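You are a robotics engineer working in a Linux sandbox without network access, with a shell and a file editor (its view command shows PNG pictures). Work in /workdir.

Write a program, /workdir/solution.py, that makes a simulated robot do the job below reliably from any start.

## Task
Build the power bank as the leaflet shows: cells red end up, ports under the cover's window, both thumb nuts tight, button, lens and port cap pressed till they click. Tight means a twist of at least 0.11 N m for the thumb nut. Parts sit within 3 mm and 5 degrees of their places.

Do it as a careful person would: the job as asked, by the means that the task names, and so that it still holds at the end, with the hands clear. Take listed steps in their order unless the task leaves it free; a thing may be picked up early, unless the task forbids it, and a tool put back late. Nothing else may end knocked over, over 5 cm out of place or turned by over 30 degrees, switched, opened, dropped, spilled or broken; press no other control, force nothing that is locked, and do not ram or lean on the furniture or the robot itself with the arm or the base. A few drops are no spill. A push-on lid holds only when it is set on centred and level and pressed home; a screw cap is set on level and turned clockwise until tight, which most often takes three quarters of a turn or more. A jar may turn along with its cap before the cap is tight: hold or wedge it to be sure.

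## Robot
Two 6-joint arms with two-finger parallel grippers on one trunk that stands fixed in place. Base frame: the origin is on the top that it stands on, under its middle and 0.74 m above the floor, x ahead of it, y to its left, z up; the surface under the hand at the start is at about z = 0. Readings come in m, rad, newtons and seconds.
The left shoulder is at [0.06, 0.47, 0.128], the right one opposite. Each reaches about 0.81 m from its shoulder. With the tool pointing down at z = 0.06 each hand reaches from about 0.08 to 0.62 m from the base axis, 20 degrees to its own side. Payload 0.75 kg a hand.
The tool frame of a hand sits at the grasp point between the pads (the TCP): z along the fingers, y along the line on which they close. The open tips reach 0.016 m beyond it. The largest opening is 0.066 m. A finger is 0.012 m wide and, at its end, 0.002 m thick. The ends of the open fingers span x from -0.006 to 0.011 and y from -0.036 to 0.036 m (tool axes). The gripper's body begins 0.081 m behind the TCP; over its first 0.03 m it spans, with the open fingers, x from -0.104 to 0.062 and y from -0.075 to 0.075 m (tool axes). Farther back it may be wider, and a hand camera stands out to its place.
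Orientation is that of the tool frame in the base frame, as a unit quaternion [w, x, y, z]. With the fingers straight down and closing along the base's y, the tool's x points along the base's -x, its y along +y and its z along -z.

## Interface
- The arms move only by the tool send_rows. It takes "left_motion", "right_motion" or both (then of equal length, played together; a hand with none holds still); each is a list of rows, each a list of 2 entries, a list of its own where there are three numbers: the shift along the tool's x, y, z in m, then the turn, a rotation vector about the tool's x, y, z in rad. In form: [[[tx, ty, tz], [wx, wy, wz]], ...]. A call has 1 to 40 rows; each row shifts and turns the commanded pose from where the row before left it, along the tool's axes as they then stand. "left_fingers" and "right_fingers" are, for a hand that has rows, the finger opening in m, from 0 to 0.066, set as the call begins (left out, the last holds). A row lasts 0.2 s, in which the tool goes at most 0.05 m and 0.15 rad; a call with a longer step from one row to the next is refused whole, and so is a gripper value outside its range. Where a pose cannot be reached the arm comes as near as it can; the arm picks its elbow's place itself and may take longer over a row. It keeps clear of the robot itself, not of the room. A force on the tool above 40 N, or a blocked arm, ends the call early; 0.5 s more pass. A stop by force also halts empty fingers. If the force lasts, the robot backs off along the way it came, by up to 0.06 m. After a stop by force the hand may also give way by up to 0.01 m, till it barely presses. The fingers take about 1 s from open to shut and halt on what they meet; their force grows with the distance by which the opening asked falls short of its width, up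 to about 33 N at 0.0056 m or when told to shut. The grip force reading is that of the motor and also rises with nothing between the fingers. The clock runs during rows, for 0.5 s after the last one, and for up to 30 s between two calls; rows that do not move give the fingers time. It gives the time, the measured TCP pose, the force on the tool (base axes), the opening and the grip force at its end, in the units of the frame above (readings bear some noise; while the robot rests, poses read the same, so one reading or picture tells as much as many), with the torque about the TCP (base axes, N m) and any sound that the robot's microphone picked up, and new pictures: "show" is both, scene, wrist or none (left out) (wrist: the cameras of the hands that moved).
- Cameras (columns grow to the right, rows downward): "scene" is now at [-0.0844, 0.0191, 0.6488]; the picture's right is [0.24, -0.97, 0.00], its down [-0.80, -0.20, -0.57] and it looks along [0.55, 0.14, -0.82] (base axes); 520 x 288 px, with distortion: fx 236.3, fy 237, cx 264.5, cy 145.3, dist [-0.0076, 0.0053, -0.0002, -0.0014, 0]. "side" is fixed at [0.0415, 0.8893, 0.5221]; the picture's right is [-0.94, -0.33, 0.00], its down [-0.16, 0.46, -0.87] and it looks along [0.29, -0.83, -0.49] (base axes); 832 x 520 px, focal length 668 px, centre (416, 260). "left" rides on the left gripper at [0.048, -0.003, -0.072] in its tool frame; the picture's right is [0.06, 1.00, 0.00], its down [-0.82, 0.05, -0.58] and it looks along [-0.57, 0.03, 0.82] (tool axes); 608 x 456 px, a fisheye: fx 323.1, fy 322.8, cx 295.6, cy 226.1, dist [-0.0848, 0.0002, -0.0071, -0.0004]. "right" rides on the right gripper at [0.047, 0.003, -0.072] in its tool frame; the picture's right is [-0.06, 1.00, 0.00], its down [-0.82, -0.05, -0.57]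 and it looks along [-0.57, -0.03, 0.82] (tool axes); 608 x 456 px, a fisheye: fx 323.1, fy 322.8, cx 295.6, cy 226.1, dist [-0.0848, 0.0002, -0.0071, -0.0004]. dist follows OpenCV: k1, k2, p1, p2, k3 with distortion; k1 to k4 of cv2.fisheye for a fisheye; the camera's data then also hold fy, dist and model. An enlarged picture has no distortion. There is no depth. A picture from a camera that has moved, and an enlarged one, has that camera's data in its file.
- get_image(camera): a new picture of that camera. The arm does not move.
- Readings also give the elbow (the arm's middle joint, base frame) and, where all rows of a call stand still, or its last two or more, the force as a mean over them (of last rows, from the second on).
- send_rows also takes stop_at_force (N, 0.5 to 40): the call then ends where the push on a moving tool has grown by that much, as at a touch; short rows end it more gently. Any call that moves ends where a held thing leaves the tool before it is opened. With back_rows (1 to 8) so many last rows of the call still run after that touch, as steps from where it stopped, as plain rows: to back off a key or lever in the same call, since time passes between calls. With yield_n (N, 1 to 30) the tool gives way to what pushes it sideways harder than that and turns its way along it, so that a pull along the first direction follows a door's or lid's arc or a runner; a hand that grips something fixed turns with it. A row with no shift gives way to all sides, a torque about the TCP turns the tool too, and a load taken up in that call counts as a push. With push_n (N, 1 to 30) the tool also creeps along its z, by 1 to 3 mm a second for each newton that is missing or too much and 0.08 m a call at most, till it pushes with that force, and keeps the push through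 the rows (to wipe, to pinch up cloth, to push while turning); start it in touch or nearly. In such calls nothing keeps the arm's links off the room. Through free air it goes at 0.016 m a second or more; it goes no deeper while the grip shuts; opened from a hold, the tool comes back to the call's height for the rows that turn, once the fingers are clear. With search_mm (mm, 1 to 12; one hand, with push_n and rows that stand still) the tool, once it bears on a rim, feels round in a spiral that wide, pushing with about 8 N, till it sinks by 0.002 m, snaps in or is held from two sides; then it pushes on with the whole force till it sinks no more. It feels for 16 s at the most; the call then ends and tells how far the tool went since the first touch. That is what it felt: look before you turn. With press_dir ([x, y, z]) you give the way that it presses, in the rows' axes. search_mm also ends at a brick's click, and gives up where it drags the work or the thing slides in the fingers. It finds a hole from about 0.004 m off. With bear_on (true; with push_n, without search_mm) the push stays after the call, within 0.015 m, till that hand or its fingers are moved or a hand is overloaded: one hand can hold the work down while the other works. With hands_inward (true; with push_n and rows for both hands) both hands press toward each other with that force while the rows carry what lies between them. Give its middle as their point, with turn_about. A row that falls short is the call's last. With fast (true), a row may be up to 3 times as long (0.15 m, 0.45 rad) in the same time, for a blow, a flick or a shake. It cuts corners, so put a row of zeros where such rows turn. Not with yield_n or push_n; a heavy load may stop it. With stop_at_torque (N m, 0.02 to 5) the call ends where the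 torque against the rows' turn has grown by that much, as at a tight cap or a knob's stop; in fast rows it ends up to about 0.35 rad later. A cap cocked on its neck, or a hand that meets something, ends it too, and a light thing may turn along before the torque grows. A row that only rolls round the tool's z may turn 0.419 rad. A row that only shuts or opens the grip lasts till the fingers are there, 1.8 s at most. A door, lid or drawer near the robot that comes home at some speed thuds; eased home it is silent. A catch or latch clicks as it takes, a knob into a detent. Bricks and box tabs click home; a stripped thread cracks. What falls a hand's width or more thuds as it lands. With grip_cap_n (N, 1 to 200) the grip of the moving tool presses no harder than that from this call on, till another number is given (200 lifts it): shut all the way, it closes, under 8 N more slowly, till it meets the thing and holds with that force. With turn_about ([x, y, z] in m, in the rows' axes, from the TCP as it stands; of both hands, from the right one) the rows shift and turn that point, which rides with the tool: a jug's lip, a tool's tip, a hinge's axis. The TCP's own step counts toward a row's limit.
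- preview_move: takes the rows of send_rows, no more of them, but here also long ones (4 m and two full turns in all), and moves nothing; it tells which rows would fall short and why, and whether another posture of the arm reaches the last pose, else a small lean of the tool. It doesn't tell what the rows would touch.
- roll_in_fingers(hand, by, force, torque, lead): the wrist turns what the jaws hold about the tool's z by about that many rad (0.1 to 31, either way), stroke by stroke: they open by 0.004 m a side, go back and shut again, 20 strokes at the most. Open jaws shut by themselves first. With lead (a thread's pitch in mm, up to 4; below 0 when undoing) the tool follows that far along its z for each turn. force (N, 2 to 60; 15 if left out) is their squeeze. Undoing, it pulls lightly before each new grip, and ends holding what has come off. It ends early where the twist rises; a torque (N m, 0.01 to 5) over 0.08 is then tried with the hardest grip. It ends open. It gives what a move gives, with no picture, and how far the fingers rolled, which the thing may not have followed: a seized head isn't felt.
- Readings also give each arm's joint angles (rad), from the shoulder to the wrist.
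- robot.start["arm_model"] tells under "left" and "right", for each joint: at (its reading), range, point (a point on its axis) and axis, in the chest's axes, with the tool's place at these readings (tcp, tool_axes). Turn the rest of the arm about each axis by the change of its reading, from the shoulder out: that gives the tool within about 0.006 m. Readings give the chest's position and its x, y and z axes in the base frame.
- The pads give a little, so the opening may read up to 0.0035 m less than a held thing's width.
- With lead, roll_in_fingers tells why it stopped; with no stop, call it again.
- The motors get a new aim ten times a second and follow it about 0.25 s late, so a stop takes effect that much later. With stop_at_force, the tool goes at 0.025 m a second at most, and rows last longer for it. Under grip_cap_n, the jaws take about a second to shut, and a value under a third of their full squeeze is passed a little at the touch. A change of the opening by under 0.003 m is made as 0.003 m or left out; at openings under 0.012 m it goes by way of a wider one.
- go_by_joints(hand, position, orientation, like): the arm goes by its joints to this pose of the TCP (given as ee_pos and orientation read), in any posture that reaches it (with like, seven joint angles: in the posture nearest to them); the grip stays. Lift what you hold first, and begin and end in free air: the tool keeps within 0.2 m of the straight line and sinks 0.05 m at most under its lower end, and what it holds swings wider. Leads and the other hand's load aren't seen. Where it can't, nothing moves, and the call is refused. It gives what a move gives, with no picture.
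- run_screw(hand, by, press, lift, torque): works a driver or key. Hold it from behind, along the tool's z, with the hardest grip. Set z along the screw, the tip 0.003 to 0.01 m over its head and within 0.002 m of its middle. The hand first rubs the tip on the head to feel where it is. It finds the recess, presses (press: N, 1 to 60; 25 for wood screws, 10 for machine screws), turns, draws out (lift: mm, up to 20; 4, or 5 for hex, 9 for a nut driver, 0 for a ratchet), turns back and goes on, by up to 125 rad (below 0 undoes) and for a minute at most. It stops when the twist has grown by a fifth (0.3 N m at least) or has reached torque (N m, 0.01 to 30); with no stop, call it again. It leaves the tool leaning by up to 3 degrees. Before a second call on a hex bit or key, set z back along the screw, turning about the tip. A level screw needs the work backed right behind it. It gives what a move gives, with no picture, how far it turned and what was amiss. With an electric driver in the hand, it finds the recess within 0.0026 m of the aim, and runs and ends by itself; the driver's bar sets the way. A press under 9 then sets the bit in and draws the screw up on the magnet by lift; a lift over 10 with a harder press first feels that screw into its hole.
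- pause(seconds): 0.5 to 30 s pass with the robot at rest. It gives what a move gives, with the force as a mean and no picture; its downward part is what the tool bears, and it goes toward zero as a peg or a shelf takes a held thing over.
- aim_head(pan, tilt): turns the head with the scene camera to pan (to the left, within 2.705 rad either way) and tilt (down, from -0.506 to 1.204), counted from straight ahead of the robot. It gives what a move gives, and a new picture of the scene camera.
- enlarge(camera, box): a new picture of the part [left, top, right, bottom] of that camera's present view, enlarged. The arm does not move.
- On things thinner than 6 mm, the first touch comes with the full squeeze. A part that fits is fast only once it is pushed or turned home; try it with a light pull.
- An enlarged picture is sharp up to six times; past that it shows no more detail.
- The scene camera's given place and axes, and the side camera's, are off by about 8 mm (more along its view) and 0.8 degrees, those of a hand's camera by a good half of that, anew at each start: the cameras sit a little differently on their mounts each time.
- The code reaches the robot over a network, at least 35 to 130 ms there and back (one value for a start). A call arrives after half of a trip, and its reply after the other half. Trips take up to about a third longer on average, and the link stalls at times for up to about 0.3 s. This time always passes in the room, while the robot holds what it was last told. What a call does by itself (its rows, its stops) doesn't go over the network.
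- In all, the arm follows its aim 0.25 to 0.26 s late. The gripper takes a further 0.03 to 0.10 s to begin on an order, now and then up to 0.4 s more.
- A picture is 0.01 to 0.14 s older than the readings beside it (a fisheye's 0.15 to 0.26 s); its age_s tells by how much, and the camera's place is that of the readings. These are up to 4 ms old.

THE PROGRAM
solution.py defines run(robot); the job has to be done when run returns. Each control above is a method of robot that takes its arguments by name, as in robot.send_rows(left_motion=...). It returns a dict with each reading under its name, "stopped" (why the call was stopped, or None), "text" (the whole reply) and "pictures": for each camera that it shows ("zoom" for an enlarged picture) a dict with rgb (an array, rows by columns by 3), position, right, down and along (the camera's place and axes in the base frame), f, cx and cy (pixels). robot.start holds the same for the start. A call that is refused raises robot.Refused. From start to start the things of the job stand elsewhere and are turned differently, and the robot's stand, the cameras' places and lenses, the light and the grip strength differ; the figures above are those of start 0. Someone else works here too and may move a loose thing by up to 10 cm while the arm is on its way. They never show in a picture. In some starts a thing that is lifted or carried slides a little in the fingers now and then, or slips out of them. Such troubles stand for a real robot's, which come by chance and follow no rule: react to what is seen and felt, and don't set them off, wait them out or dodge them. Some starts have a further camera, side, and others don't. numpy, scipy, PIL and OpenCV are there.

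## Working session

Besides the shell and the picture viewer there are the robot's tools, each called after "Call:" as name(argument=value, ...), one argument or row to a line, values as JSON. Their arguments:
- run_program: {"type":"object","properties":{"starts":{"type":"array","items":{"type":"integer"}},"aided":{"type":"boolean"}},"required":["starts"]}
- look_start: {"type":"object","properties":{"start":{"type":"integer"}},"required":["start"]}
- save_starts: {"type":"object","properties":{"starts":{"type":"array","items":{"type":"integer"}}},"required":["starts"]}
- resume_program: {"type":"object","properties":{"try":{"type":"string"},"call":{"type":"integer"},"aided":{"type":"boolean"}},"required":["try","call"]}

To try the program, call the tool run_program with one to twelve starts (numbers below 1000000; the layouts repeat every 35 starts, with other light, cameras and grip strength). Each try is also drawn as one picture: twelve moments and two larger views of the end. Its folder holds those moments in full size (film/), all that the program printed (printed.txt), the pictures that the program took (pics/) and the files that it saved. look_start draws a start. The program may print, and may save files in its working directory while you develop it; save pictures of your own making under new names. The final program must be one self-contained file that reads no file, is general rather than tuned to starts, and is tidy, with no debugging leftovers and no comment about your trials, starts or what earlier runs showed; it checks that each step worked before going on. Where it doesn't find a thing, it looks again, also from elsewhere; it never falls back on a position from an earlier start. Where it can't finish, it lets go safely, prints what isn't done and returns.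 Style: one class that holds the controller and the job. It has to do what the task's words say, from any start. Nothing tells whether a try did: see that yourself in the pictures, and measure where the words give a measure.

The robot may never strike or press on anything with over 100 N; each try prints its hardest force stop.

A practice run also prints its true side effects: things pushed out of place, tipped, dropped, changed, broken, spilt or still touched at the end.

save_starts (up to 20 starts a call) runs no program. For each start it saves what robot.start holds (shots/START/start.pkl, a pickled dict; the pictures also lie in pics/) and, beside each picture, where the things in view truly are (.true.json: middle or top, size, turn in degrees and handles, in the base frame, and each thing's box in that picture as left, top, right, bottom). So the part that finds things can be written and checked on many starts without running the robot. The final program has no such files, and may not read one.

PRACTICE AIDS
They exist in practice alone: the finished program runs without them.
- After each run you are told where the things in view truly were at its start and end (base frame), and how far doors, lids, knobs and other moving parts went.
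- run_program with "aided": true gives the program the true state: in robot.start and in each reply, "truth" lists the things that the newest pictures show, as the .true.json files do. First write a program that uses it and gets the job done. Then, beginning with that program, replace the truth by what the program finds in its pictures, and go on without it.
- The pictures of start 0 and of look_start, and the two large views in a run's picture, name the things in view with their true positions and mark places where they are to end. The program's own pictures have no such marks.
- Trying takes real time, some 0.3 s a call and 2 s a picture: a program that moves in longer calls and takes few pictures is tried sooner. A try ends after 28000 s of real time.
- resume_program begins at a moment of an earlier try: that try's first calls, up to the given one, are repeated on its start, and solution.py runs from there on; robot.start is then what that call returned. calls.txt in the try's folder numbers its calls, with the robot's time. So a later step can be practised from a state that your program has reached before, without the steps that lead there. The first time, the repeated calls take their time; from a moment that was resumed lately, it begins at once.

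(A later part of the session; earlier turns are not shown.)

Call:
run_program(
  starts=[0,1],
)

```text
start 0: the program ran to its end; ended at 76 s after 95 calls; force stops 0; side effects: none; picture: runs/005_start0/film.png
truly, at the start (base frame, m): cell cage middle [0.456, 0.183, 0.028], turned -122.0 degrees; cell middle [0.264, 0.478, 0.041], turned 172.0 degrees; cell middle [0.248, 0.39, 0.041], turned -90.0 degrees; cell middle [0.248, 0.34, 0.041], turned -90.0 degrees; cell middle [0.248, 0.29, 0.041], turned -90.0 degrees; cell middle [0.3, 0.44, 0.041], turned -90.0 degrees; cell middle [0.3, 0.39, 0.041], turned -90.0 degrees; cell middle [0.3, 0.34, 0.041], turned -90.0 degrees; cell middle [0.3, 0.29, 0.041], turned -90.0 degrees; contact plate middle [0.251, 0.01, 0.022], turned -90.0 degrees; spacer middle [0.325, -0.149, 0.006], turned -97.0 degrees; spacer middle [0.215, -0.084, 0.014], turned 175.0 degrees; charger board middle [0.331, 0.01, 0.026], turned -90.0 degrees; orange case middle [0.413, 0.405, 0.054], turned -90.0 degrees; top cover middle [0.418, 0.01, 0.026], turned -90.0 degrees; thumb nut middle [0.241, -0.15, 0.009], turned -64.0 degrees
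truly, at the end (base frame, m): cell cage middle [0.456, 0.183, 0.028], turned -122.0 degrees; cell middle [0.264, 0.478, 0.041], turned 172.0 degrees; cell middle [0.248, 0.39, 0.041], turned -90.0 degrees; cell middle [0.248, 0.34, 0.041], turned -90.0 degrees; cell middle [0.248, 0.29, 0.041], turned -90.0 degrees; cell middle [0.3, 0.44, 0.041], turned -90.0 degrees; cell middle [0.3, 0.39, 0.041], turned -90.0 degrees; cell middle [0.3, 0.34, 0.041], turned -90.0 degrees; cell middle [0.3, 0.29, 0.041], turned -90.0 degrees; contact plate middle [0.251, 0.01, 0.022], turned -90.0 degrees; spacer middle [0.325, -0.149, 0.006], turned -97.0 degrees; spacer middle [0.215, -0.084, 0.014], turned 175.0 degrees; charger board middle [0.331, 0.01, 0.026], turned -90.0 degrees; orange case middle [0.413, 0.405, 0.054], turned -90.0 degrees; top cover middle [0.418, 0.01, 0.026], turned -90.0 degrees; thumb nut middle [0.241, -0.15, 0.009], turned -64.0 degrees

start 1: the program ran to its end; ended at 80 s after 95 calls; force stops 0; side effects: none; picture: runs/005_start1/film.png
truly, at the start (base frame, m): cell cage middle [0.454, 0.25, 0.028], turned 118.0 degrees; cell middle [0.229, 0.468, 0.041], turned -143.0 degrees; cell middle [0.248, 0.39, 0.041], turned -90.0 degrees; cell middle [0.248, 0.34, 0.041], turned -90.0 degrees; cell middle [0.248, 0.29, 0.041], turned -90.0 degrees; cell middle [0.3, 0.44, 0.041], turned -90.0 degrees; cell middle [0.3, 0.39, 0.041], turned -90.0 degrees; cell middle [0.3, 0.34, 0.041], turned -90.0 degrees; cell middle [0.3, 0.29, 0.041], turned -90.0 degrees; contact plate middle [0.251, 0.01, 0.022], turned -90.0 degrees; spacer middle [0.212, -0.12, 0.014], turned 58.0 degrees; spacer middle [0.26, -0.106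, 0.014], turned -40.0 degrees; charger board middle [0.331, 0.01, 0.026], turned -90.0 degrees; orange case middle [0.413, 0.405, 0.054], turned -90.0 degrees; top cover middle [0.418, 0.01, 0.026], turned -90.0 degrees; thumb nut middle [0.308, -0.15, 0.007], turned -61.0 degrees
truly, at the end (base frame, m): cell cage middle [0.454, 0.25, 0.028], turned 118.0 degrees; cell middle [0.229, 0.468, 0.041], turned -143.0 degrees; cell middle [0.248, 0.39, 0.041], turned -90.0 degrees; cell middle [0.248, 0.34, 0.041], turned -90.0 degrees; cell middle [0.248, 0.29, 0.041], turned -90.0 degrees; cell middle [0.3, 0.44, 0.041], turned -90.0 degrees; cell middle [0.3, 0.39, 0.041], turned -90.0 degrees; cell middle [0.3, 0.34, 0.041], turned -90.0 degrees; cell middle [0.3, 0.29, 0.041], turned -90.0 degrees; contact plate middle [0.251, 0.01, 0.022], turned -90.0 degrees; spacer middle [0.212, -0.12, 0.014], turned 58.0 degrees; spacer middle [0.26, -0.106, 0.014], turned -40.0 degrees; charger board middle [0.331, 0.01, 0.026], turned -90.0 degrees; orange case middle [0.413, 0.405, 0.054], turned -90.0 degrees; top cover middle [0.418, 0.01, 0.026], turned -90.0 degrees; thumb nut middle [0.308, -0.15, 0.007], turned -61.0 degrees
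```

```bash
cd /workdir; ls runs; ls -la --time-style=full-iso runs/005*/ runs/006*/; ls runs/005*/pics | head -20
```

```text
003_start0
004_start0
005_start0
005_start1
runs/005_start0/:
total 1540
drwxr-xr-x 4 agent agent    4096 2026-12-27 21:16:58.319318695 +0000 .
drwxr-xr-x 6 agent agent    4096 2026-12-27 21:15:20.419314566 +0000 ..
-rw-r--r-- 1 agent agent    1819 1970-01-01 00:00:00.000000000 +0000 calls.txt
drwxr-xr-x 2 agent agent    4096 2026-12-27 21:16:58.303318695 +0000 film
-rw-r--r-- 1 agent agent 1489689 1970-01-01 00:00:00.000000000 +0000 film.png
-rw-r--r-- 1 agent agent   61351 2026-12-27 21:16:52.571318453 +0000 log.json
drwxr-xr-x 2 agent agent    4096 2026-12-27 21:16:52.543264546 +0000 pics
-rw-r--r-- 1 agent agent       0 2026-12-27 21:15:20.737169081 +0000 printed.txt
-rw-r--r-- 1 agent agent    1277 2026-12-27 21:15:20.425954599 +0000 solution.py

runs/005_start1/:
total 1332
drwxr-xr-x 4 agent agent    4096 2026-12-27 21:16:57.191318648 +0000 .
drwxr-xr-x 6 agent agent    4096 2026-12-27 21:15:20.419314566 +0000 ..
-rw-r--r-- 1 agent agent    1821 1970-01-01 00:00:00.000000000 +0000 calls.txt
drwxr-xr-x 2 agent agent    4096 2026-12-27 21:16:57.143318646 +0000 film
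-rw-r--r-- 1 agent agent 1275497 1970-01-01 00:00:00.000000000 +0000 film.png
-rw-r--r-- 1 agent agent   61299 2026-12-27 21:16:51.191531129 +0000 log.json
drwxr-xr-x 2 agent agent    4096 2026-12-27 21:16:51.169395453 +0000 pics
-rw-r--r-- 1 agent agent       0 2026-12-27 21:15:17.296084530 +0000 printed.txt
-rw-r--r-- 1 agent agent    1277 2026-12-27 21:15:17.006887953 +0000 solution.py
runs/005_start0/pics:
000_left.json
000_left.png
000_right.json
000_right.png
000_scene.json
000_scene.png
000_side.json
000_side.png
003_left.json
003_left.png
004_zoom.json
004_zoom.png
007_left.json
007_left.png
008_zoom.json
008_zoom.png
010_left.json
010_left.png
011_zoom.jsonls: cannot access 'runs/006*/': No such file or directory
```

```bash
cd /workdir; cat > dev/mont.py <<'E'
import sys,cv2,glob,numpy as np,os
def mont(files,out,cols=3,w=608,flip=False):
    ims=[]
    for f in files:
        im=cv2.imread(f) if isinstance(f,str) else f
        im=cv2.resize(im,(w,int(im.shape[0]*w/im.shape[1])),interpolation=cv2.INTER_AREA)
        if flip: im=im[::-1,::-1].copy()
        if isinstance(f,str): cv2.putText(im,os.path.basename(f)[:-4],(3,14),0,0.5,(0,255,255),1)
        ims.append(im)
    h=max(i.shape[0] for i in ims)
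    ims=[np.pad(i,((0,h-i.shape[0]),(0,0),(0,0))) for i in ims]
    while len(ims)%cols: ims.append(np.zeros_like(ims[0]))
    cv2.imwrite(out,np.vstack([np.hstack(ims[i:i+cols]) for i in range(0,len(ims),cols)]))
if __name__=='__main__':
    mont(sys.argv[3:],'/workdir/tmp/a.jpg',int(sys.argv[1]),int(sys.argv[2]))
E
python3 dev/mont.py 4 450 $(ls runs/005_start0/pics/*left.png | tail -n +2|head -16); ls runs/005_start0/pics/*.png | xargs -n1 basename | tr '\n' ' '
```

```text
000_left.png 000_right.png 000_scene.png 000_side.png 003_left.png 004_zoom.png 007_left.png 008_zoom.png 010_left.png 011_zoom.png 013_left.png 014_zoom.png 017_left.png 018_zoom.png 020_left.png 021_zoom.png 023_left.png 024_zoom.png 027_left.png 028_zoom.png 030_left.png 031_zoom.png 033_left.png 034_zoom.png 037_left.png 038_zoom.png 040_left.png 041_zoom.png 044_left.png 045_zoom.png 047_left.png 048_zoom.png 050_left.png 051_zoom.png 054_left.png 055_zoom.png 057_left.png 058_zoom.png 062_right.png 063_zoom.png 065_right.png 066_zoom.png 069_right.png 070_zoom.png 072_right.png 073_zoom.png 075_right.png 076_zoom.png 079_right.png 080_zoom.png 082_right.png 083_zoom.png 086_right.png 087_zoom.png 090_right.png 091_zoom.png 094_right.png 095_zoom.png 097_right.png 098_zoom.png 101_right.png 102_zoom.png 104_right.png 105_zoom.png 106_scene.png 107_side.png 
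```

View /workdir/tmp/a.jpg

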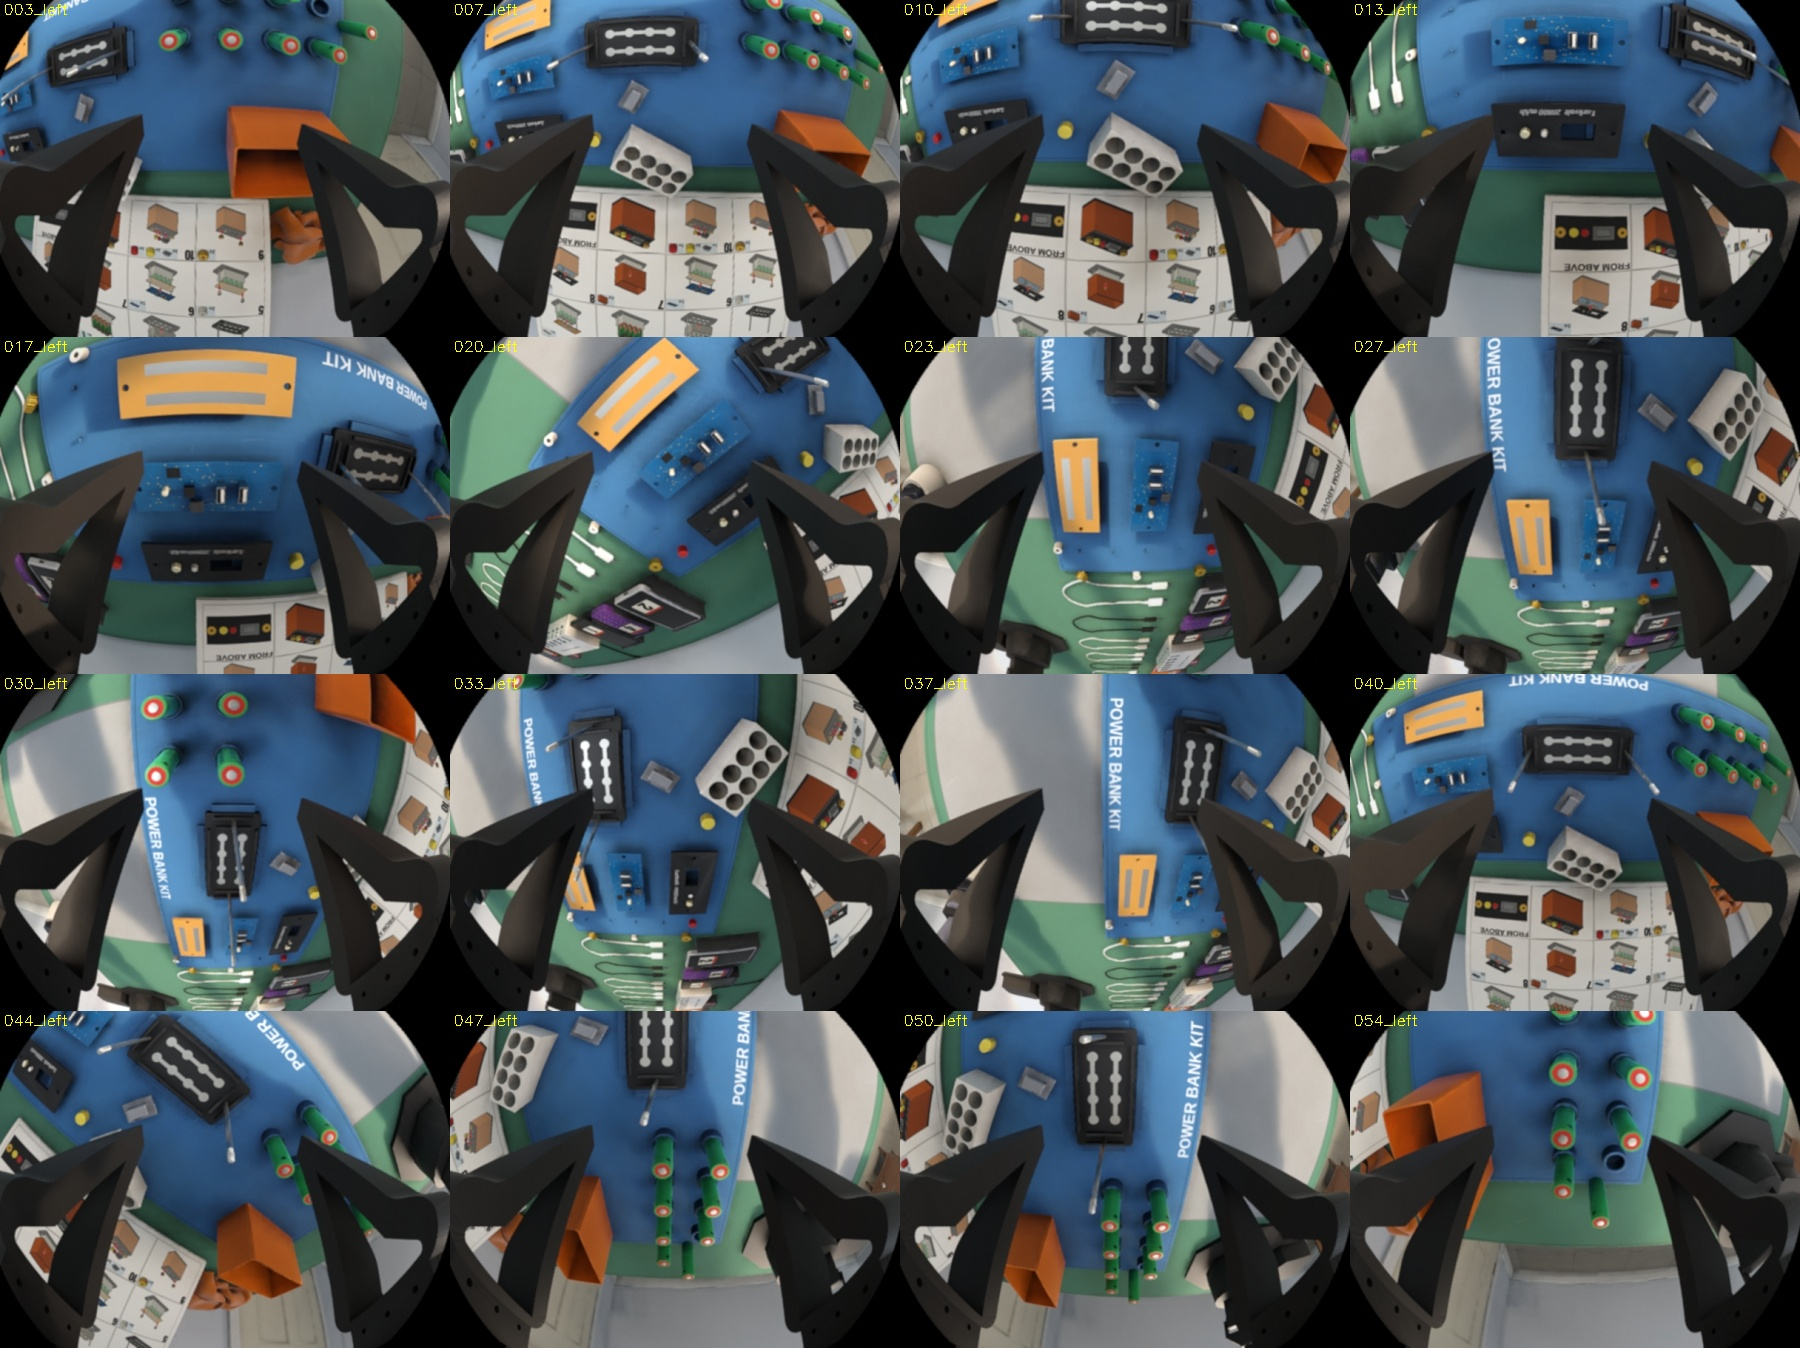

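```bash
cd /workdir/runs/005_start0/pics; python3 /workdir/dev/mont.py 3 608 008_zoom.png 028_zoom.png 051_zoom.png 073_zoom.png 076_zoom.png 082_right.png 101_right.png 102_zoom.png 105_zoom.png; cat 008_zoom.json 102_zoom.json
```

```text
{"position": [0.28, 0.1992, 0.2714], "right": [-0.0622, 0.9981, -0.0043], "down": [0.8147, 0.0532, 0.5774], "along": [0.5766, 0.0324, -0.8164], "f": 642.5, "cx": 290.6, "cy": 483.2, "age_s": 0.229}{"position": [0.2317, -0.2352, 0.2933], "right": [0.065, 0.992, 0.1088], "down": [0.8203, -0.1152, 0.5602], "along": [0.5682, 0.0528, -0.8212], "f": 1309.8, "cx": 283.6, "cy": 464.2, "age_s": 0.179}
```

View /workdir/tmp/a.jpg

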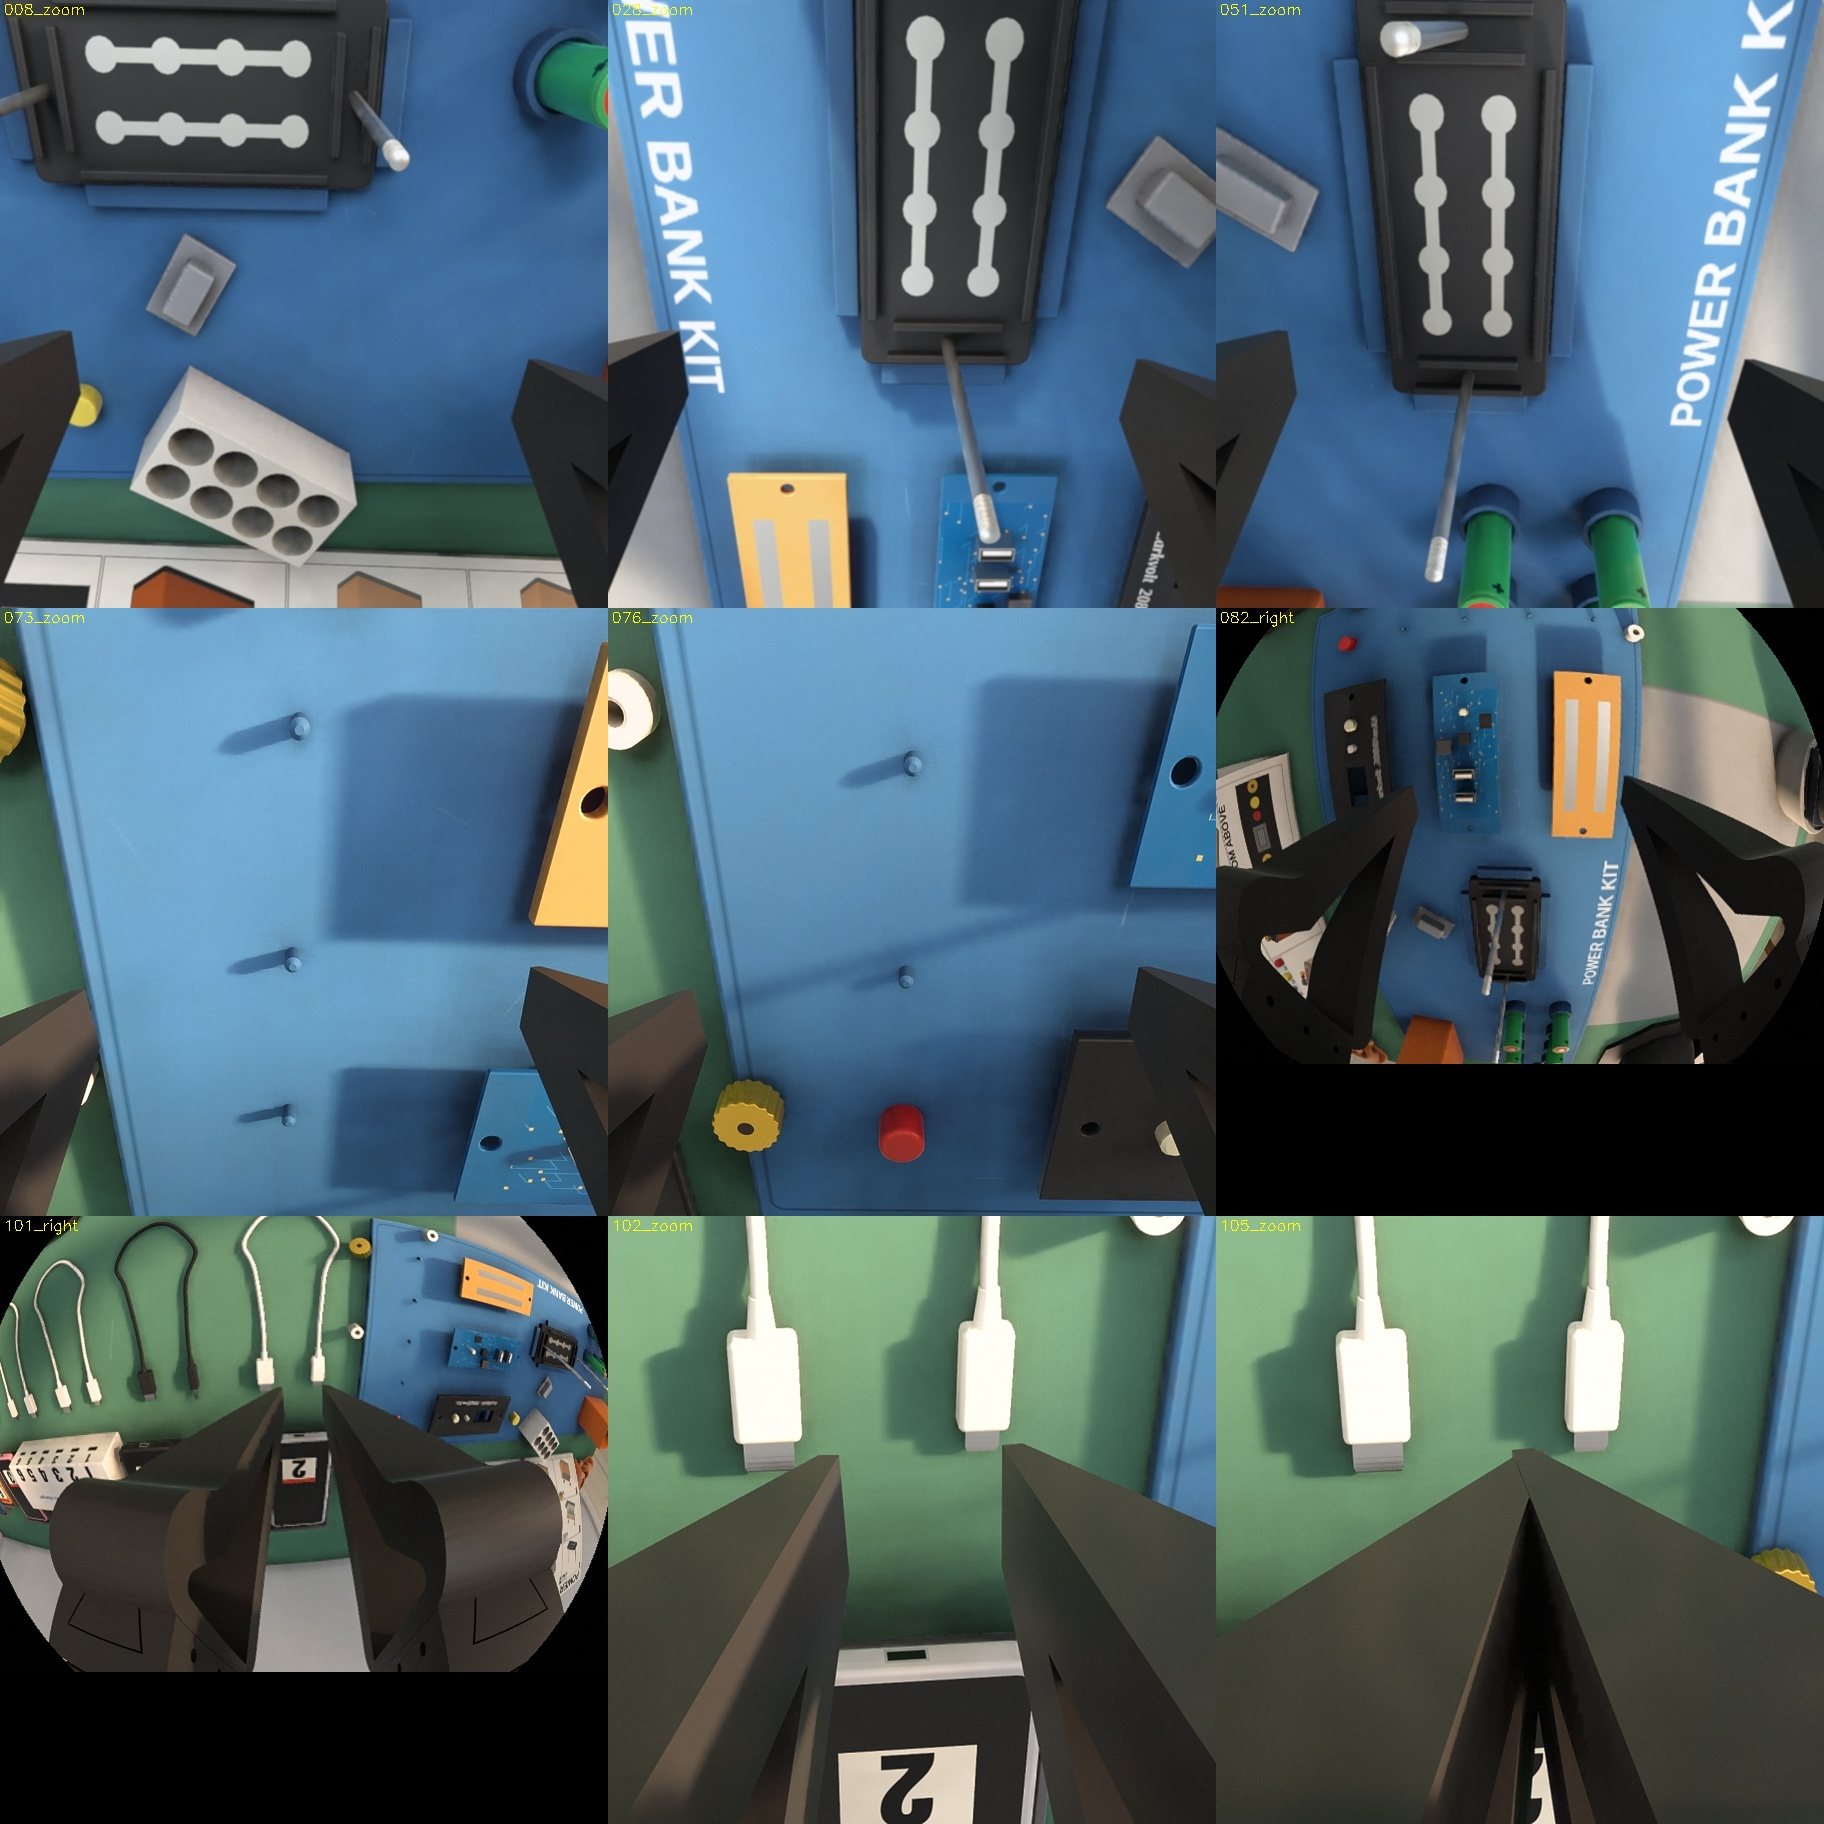

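```bash
cd /workdir; cat > dev/vis0.py <<'E'
import numpy as np, cv2, json
from scipy.spatial.transform import Rotation as Rot
def rv(v): return Rot.from_rotvec(np.asarray(v,float)).as_matrix()
def logR(R): return Rot.from_matrix(R).as_rotvec()
class View:
    def __init__(s,path):
        d=json.load(open(path[:-4]+'.json')); s.d=d; s.bgr=cv2.imread(path); s.img=s.bgr[...,::-1].astype(np.float32)
        M=np.array([d['right'],d['down'],d['along']]).T; u,_,v=np.linalg.svd(M); s.R=u@v; s.t=np.array(d['position'])
        s.R0,s.t0=s.R.copy(),s.t.copy(); s.f=np.array([d['f'],d.get('fy',d['f'])]); s.c=np.array([d['cx'],d['cy']]); s.model=d.get('model'); s.k=d.get('dist')
        s.sm=cv2.GaussianBlur(s.img,(0,0),0.7)
    def proj(s,P,R=None,t=None):
        R=s.R if R is None else R; t=s.t if t is None else t
        c=(np.atleast_2d(P)-t)@R
        if s.model=='fisheye':
            r=np.hypot(c[:,0],c[:,1]); a=np.arctan2(r,c[:,2]); k=s.k; a2=a*a
            a=np.minimum(a,1.35);a2=a*a
            xy=c[:,:2]*(a*(1+a2*(k[0]+a2*(k[1]+a2*(k[2]+a2*k[3]))))/np.maximum(r,1e-9))[:,None]
        else:
            xy=c[:,:2]/np.maximum(c[:,2:],1e-3)
            if s.model=='radial':
                k=s.k;x,y=xy.T;r2=x*x+y*y;g=1+k[0]*r2+k[1]*r2*r2
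                xy=np.stack([x*g+2*k[2]*x*y+k[3]*(r2+2*x*x),y*g+k[2]*(r2+2*y*y)+2*k[3]*x*y],1)
        return xy*s.f+s.c-0.5
    def ray(s,uv):
        xy=(np.atleast_2d(uv)+0.5-s.c)/s.f
        if s.model=='fisheye':
            d=np.hypot(*xy.T); a=d.copy();k=s.k
            for _ in range(20): a2=a*a; a=d/(1+a2*(k[0]+a2*(k[1]+a2*(k[2]+a2*k[3]))))
            c=np.c_[xy*(np.sin(a)/np.maximum(d,1e-9))[:,None],np.cos(a)]
        else: c=np.c_[xy,np.ones(len(xy))]
        return c/np.linalg.norm(c,axis=1)[:,None]@s.R.T
    def onz(s,uv,z):
        r=s.ray(uv); return s.t+r*((z-s.t[2])/r[:,2])[:,None]
    def ortho(s,o,ex,ey,w,h,res):
        u,v=np.meshgrid(np.arange(w)-w/2,np.arange(h)-h/2); P=np.array(o)+res*(u.reshape(-1,1)*np.array(ex)+v.reshape(-1,1)*np.array(ey))
        uv=s.proj(P).astype(np.float32).reshape(h,w,2); return cv2.remap(s.bgr,uv[...,0],uv[...,1],cv2.INTER_CUBIC)
def samp(img,uv):
    sh=uv.shape[:-1]; m=uv.reshape(sh[0],-1,2).astype(np.float32)
    return cv2.remap(img,m[...,0],m[...,1],cv2.INTER_LINEAR,borderMode=cv2.BORDER_REPLICATE).reshape(*sh,-1)
def rect(c,a,b,w,step=0.003):
    out=[]
    for ax,(h,o) in enumerate(((a,b),(b,a))):
        n=max(2,int(h/step))
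        for sg in(1,-1):
            for x in (np.arange(n)+.5)/n*h*.94-h*.47:
                P=np.array(c,float);P[ax]+=x;P[1-ax]+=sg*o/2;T=np.zeros(3);T[ax]=1;N=np.zeros(3);N[1-ax]=-sg
                out.append(np.r_[P,T,N,w])
    return np.array(out)
def circ(c,r,w,n=16,angs=None):
    a=np.arange(n)*2*np.pi/n if angs is None else np.radians(angs); e=np.c_[np.cos(a),np.sin(a),0*a]
    return np.c_[np.array(c)+r*e,np.c_[-e[:,1],e[:,0],0*a],-e,np.tile(w,(len(a),1))]
def normals(v,E):
    p=v.proj(E[:,:3]);t=v.proj(E[:,:3]+1e-4*E[:,3:6])-p;q=v.proj(E[:,:3]+1e-4*E[:,6:9])-p
    n=np.c_[-t[:,1],t[:,0]];n/=np.linalg.norm(n,axis=1)[:,None]+1e-12;n*=np.sign((n*q).sum(1))[:,None]
    h,w=v.img.shape[:2];ok=(p[:,0]>4)&(p[:,0]<w-5)&(p[:,1]>4)&(p[:,1]<h-5)&((E[:,:3]-v.t)@v.R[:,2]>0.02)
    return p,n,ok
def search(v,E,rad,thr=6):
    p,n,ok=normals(v,E); s=np.arange(-rad-1,rad+1.01,0.5)
    f=(samp(v.sm,p[:,None]+s[None,:,None]*n[:,None])*E[:,None,9:12]).sum(2)
    g=(f[:,4:]-f[:,:-4]);sc=s[2:-2]; i=np.clip(np.argmax(g*np.exp(-.5*(sc/rad)**2),1),1,len(sc)-2);j=np.arange(len(E))
    a,b,c=g[j,i-1],g[j,i],g[j,i+1]; ok&=(b>thr)&(b>=a)&(b>=c)
    d=sc[i]+0.25*(a-c)/np.minimum(a-2*b+c,-1e-6)
    return p+d[:,None]*n,n,ok
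def coarse(v,E,rad,step=2):
    p,n,ok=normals(v,E);p,n,W=p[ok],n[ok],E[ok,9:12]
    sm=cv2.GaussianBlur(v.img,(0,0),step*.7)
    g=np.arange(-rad,rad+1,step);D=np.stack(np.meshgrid(g,g),-1).reshape(-1,2)
    a=samp(sm,(p+n*step)[:,None]+D[None]);b=samp(sm,(p-n*step)[:,None]+D[None])
    sc=np.clip(((a-b)*W[:,None]).sum(2),-25,25).mean(0);d=D[sc.argmax()]
    m=p.mean(0);r0,r1=v.ray([m+d])[0],v.ray([m])[0];v.R=rv(np.cross(r0,r1))@v.R
def fit(views,E,rads=(8,5,3,2,2),prior=(0.02,0.1)):
    for rad in rads:
        obs=[search(v,E,rad*min(1.5,v.f[0]/323)) for v in views];x=np.zeros(6);R,t=views[0].R,views[0].t
        def res(x): return np.concatenate([((v.proj(E[ok,:3],rv(x[3:])@R,t+x[:3])-q[ok])*n[ok]).sum(1) for v,(q,n,ok) in zip(views,obs)])
        for it in range(4):
            r=res(x);J=np.stack([(res(x+1e-6*e)-r)/1e-6 for e in np.eye(6)],1);w=1/(1+(r/(rad/4))**2)
            H=J.T@(J*w[:,None])+np.diag([prior[0]**-2]*3+[prior[1]**-2]*3);x=x-np.linalg.solve(H,J.T@(w*r))
        r=res(x)
        for v in views: v.R,v.t=rv(x[3:])@R,t+x[:3]
    return len(r),np.median(abs(r)),np.sqrt(np.diag(np.linalg.inv(H)))*0.5
def draw(v,E,scale=1):
    p,n,ok=normals(v,E);im=cv2.resize(v.bgr,None,fx=scale,fy=scale,interpolation=cv2.INTER_CUBIC)
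    for q in p[ok]: cv2.circle(im,tuple(np.round(((q+.5)*scale-.5)*8).astype(int)),8,(255,0,255),-1,cv2.LINE_AA,3)
    return im
E
cat > dev/t1.py <<'E'
import sys;sys.path.insert(0,'/workdir/dev')
from vis0 import *; from mont import mont; import glob
RB=np.array([.7,0,-.7]);RG=np.array([.7,-.7,0]);L=np.ones(3)/3
E=[rect([0.251,0.01,0.024],0.044,0.114,RB),rect([0.418,0.01,0.023],0.058,0.122,-np.array([0,0,1.]))]
for x,y in [(0.248,.29),(0.248,.34),(0.248,.39),(.3,.29),(.3,.34),(.3,.39),(.3,.44)]: E.append(circ([x,y,0.073],0.0072,RG))
E=np.vstack(E)
v=View('runs/005_start0/pics/040_left.png')
coarse(v,E,40);print(fit([v],E)); print(v.t-v.t0,np.degrees(logR(v.R@v.R0.T)))
o=[v.ortho([0.29,0.16,z],[0,-1,0],[-1,0,0],900,500,0.0002) for z in(0.014,)]
cv2.imwrite('tmp/a.png',np.hstack([draw(v,E,1.5),np.pad(o[0],((0,184),(0,0),(0,0)))]))
E
python3 dev/t1.py
```

```text
(67, np.float64(0.164306971822051), array([0.00054532, 0.00052477, 0.00026857, 0.00151628, 0.00236628,
       0.00077322]))
[-0.00995029 -0.00499816 -0.00628822] [ 0.94647416 -6.85417099 -0.74670942]
```

View /workdir/tmp/a.png

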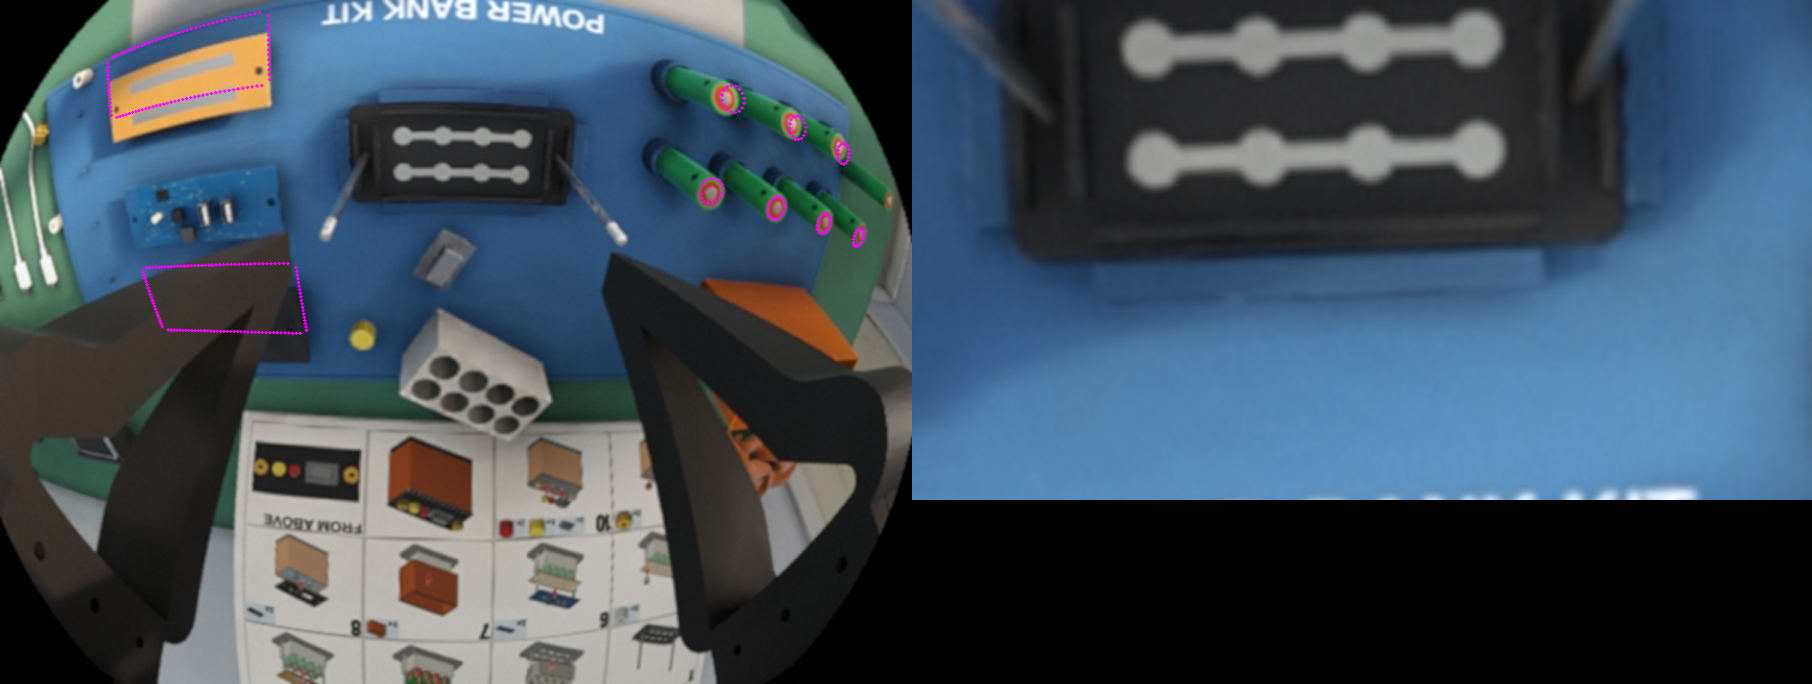

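```bash
cd /workdir; cat >> dev/vis0.py <<'E'
def score(v,E,step=1.0):
    p,n,ok=normals(v,E);a=samp(v.sm,(p+n*step)[:,None]);b=samp(v.sm,(p-n*step)[:,None])
    return (np.clip(((a-b)*E[:,None,9:12]).sum(2)[:,0],-25,25)*ok).sum()
def multi(v,E,rad=40,step=2,K=8):
    p,n,ok=normals(v,E);p,n,W=p[ok],n[ok],E[ok,9:12]
    sm=cv2.GaussianBlur(v.img,(0,0),step*1.0)
    g=np.arange(-rad,rad+1,step);D=np.stack(np.meshgrid(g,g),-1).reshape(-1,2)
    a=samp(sm,(p+n*step*1.5)[:,None]+D[None]);b=samp(sm,(p-n*step*1.5)[:,None]+D[None])
    sc=np.clip(((a-b)*W[:,None]).sum(2),-25,25).mean(0).reshape(len(g),-1).astype(np.float32)
    pk=np.flatnonzero((sc==cv2.dilate(sc,np.ones((5,5)))).ravel());pk=pk[np.argsort(-sc.ravel()[pk])][:K]
    R,t=v.R,v.t;best=None
    for d in D[pk]:
        v.R,v.t=R,t;m=p.mean(0);r0,r1=v.ray([m+d])[0],v.ray([m])[0];v.R=rv(np.cross(r0,r1))@v.R
        fit([v],E,rads=(12,10,8,5,3,2),prior=(0.003,0.1));s=score(v,E)
        if best is None or s>best[0]: best=(s,v.R,v.t)
    v.R,v.t=best[1:];return best[0]
E
sed -i 's/coarse(v,E,40);/multi(v,E);/' dev/t1.py; python3 dev/t1.py
```

```text
(148, np.float64(0.18627849010115594), array([0.00043426, 0.00046374, 0.00015137, 0.00120992, 0.00187979,
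       0.00050791]))
[ 0.0016182  -0.00353563 -0.00169367] [ 1.03886801 -1.68220814 -2.71823047]
```

View /workdir/tmp/a.png

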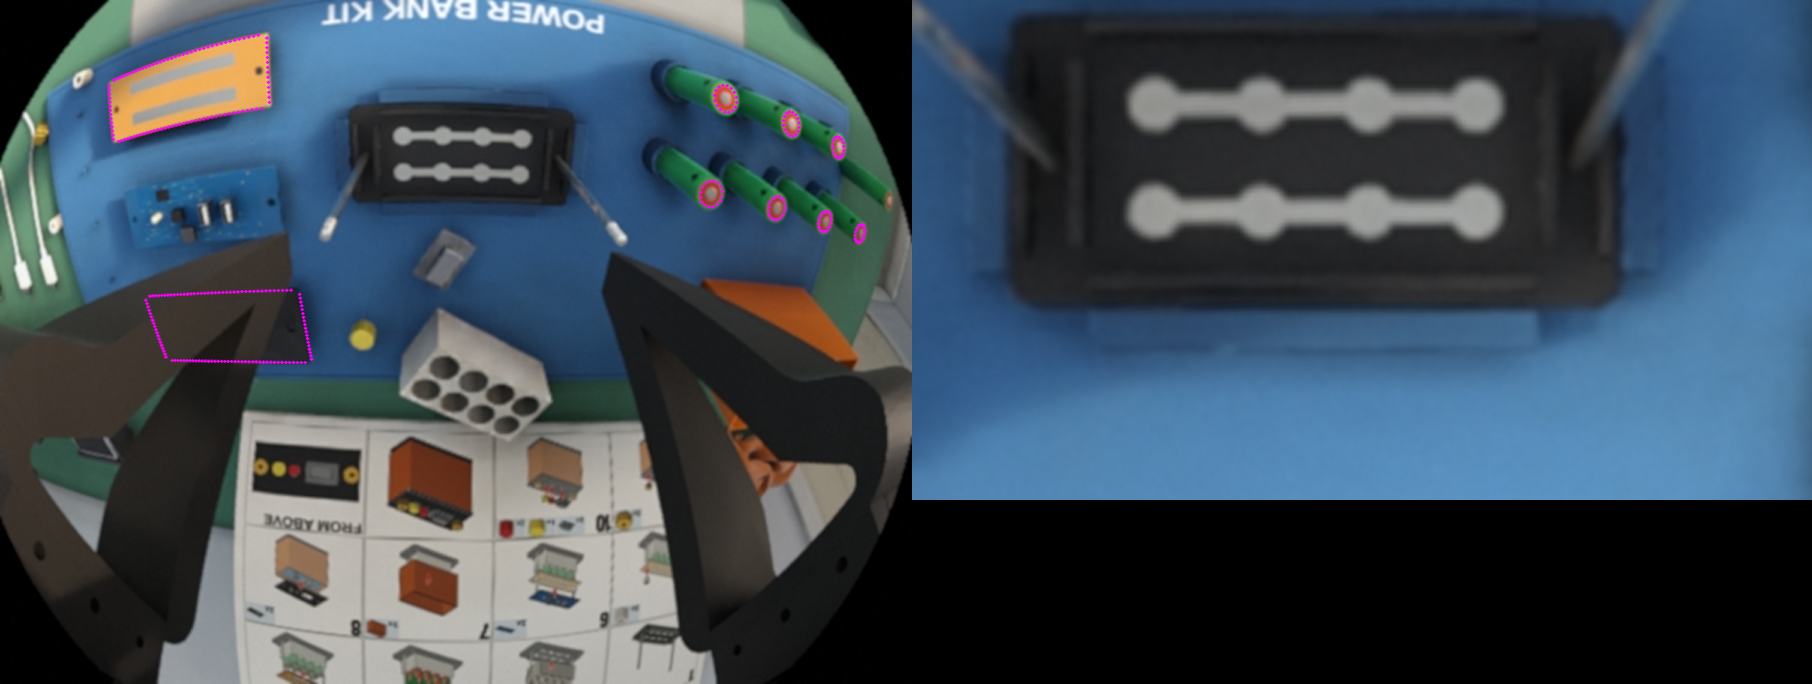

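```bash
cd /workdir; cat > dev/t2.py <<'E'
import sys;sys.path.insert(0,'/workdir/dev')
from vis0 import *; from mont import mont; import glob,pickle
RB=np.array([.7,0,-.7]);RG=np.array([.7,-.7,0]);L=np.ones(3)/3
E=[rect([0.251,0.01,0.024],0.044,0.114,RB)]
for x,y in [(0.248,.29),(0.248,.34),(0.248,.39),(.3,.29),(.3,.34),(.3,.39),(.3,.44)]: E.append(circ([x,y,0.073],0.0072,RG))
for i in range(4):
    for j in(-1,1): E.append(circ([0.308+j*.01075,0.17+(i-1.5)*.0215,0.014],0.0055,L,angs=[0,25,50,130,155,180,205,230,310,335]))
E=np.vstack(E)
out=[]
for n in ['040_left','003_left','023_left','082_right']:
    v=View(f'runs/005_start0/pics/{n}.png')
    multi(v,E);print(fit([v],E)[:2],v.t-v.t0,np.degrees(logR(v.R@v.R0.T)))
    o=v.ortho([0.33,0.18,0.008],[0,-1,0],[-1,0,0],1800,800,0.0004)
    for x in np.arange(0.2,0.5,0.05): 
        r=int(400-(x-.33)/.0004);cv2.line(o,(0,r),(30,r),(0,255,255));cv2.putText(o,'%.2f'%x,(32,r),0,.5,(0,255,255))
    for y in np.arange(-.15,0.55,0.05): 
        r=int(900-(y-.18)/.0004);cv2.line(o,(r,0),(r,30),(0,255,255));cv2.putText(o,'%.2f'%y,(r,45),0,.5,(0,255,255))
    out.append(o)
cv2.imwrite('tmp/a.jpg',np.vstack([out[0],out[3]]))
E
python3 dev/t2.py
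```

```text
(205, np.float64(0.1838254375564678)) [ 0.00333504 -0.00220282 -0.00145696] [ 0.86799671 -1.25151169 -2.65588282]
(105, np.float64(0.18712595570497606)) [ 0.00272893  0.01929167 -0.01682441] [-3.32810837 -1.73309702 -2.87668849]
(100, np.float64(0.16977832696191675)) [-0.00642189 -0.00937333  0.00107355] [ 1.0819758  -2.96852969 -2.26029387]
(151, np.float64(0.11246794159051994)) [-0.00070618  0.00536347 -0.00610999] [ 1.53469176 -2.64829539  2.83411931]
```

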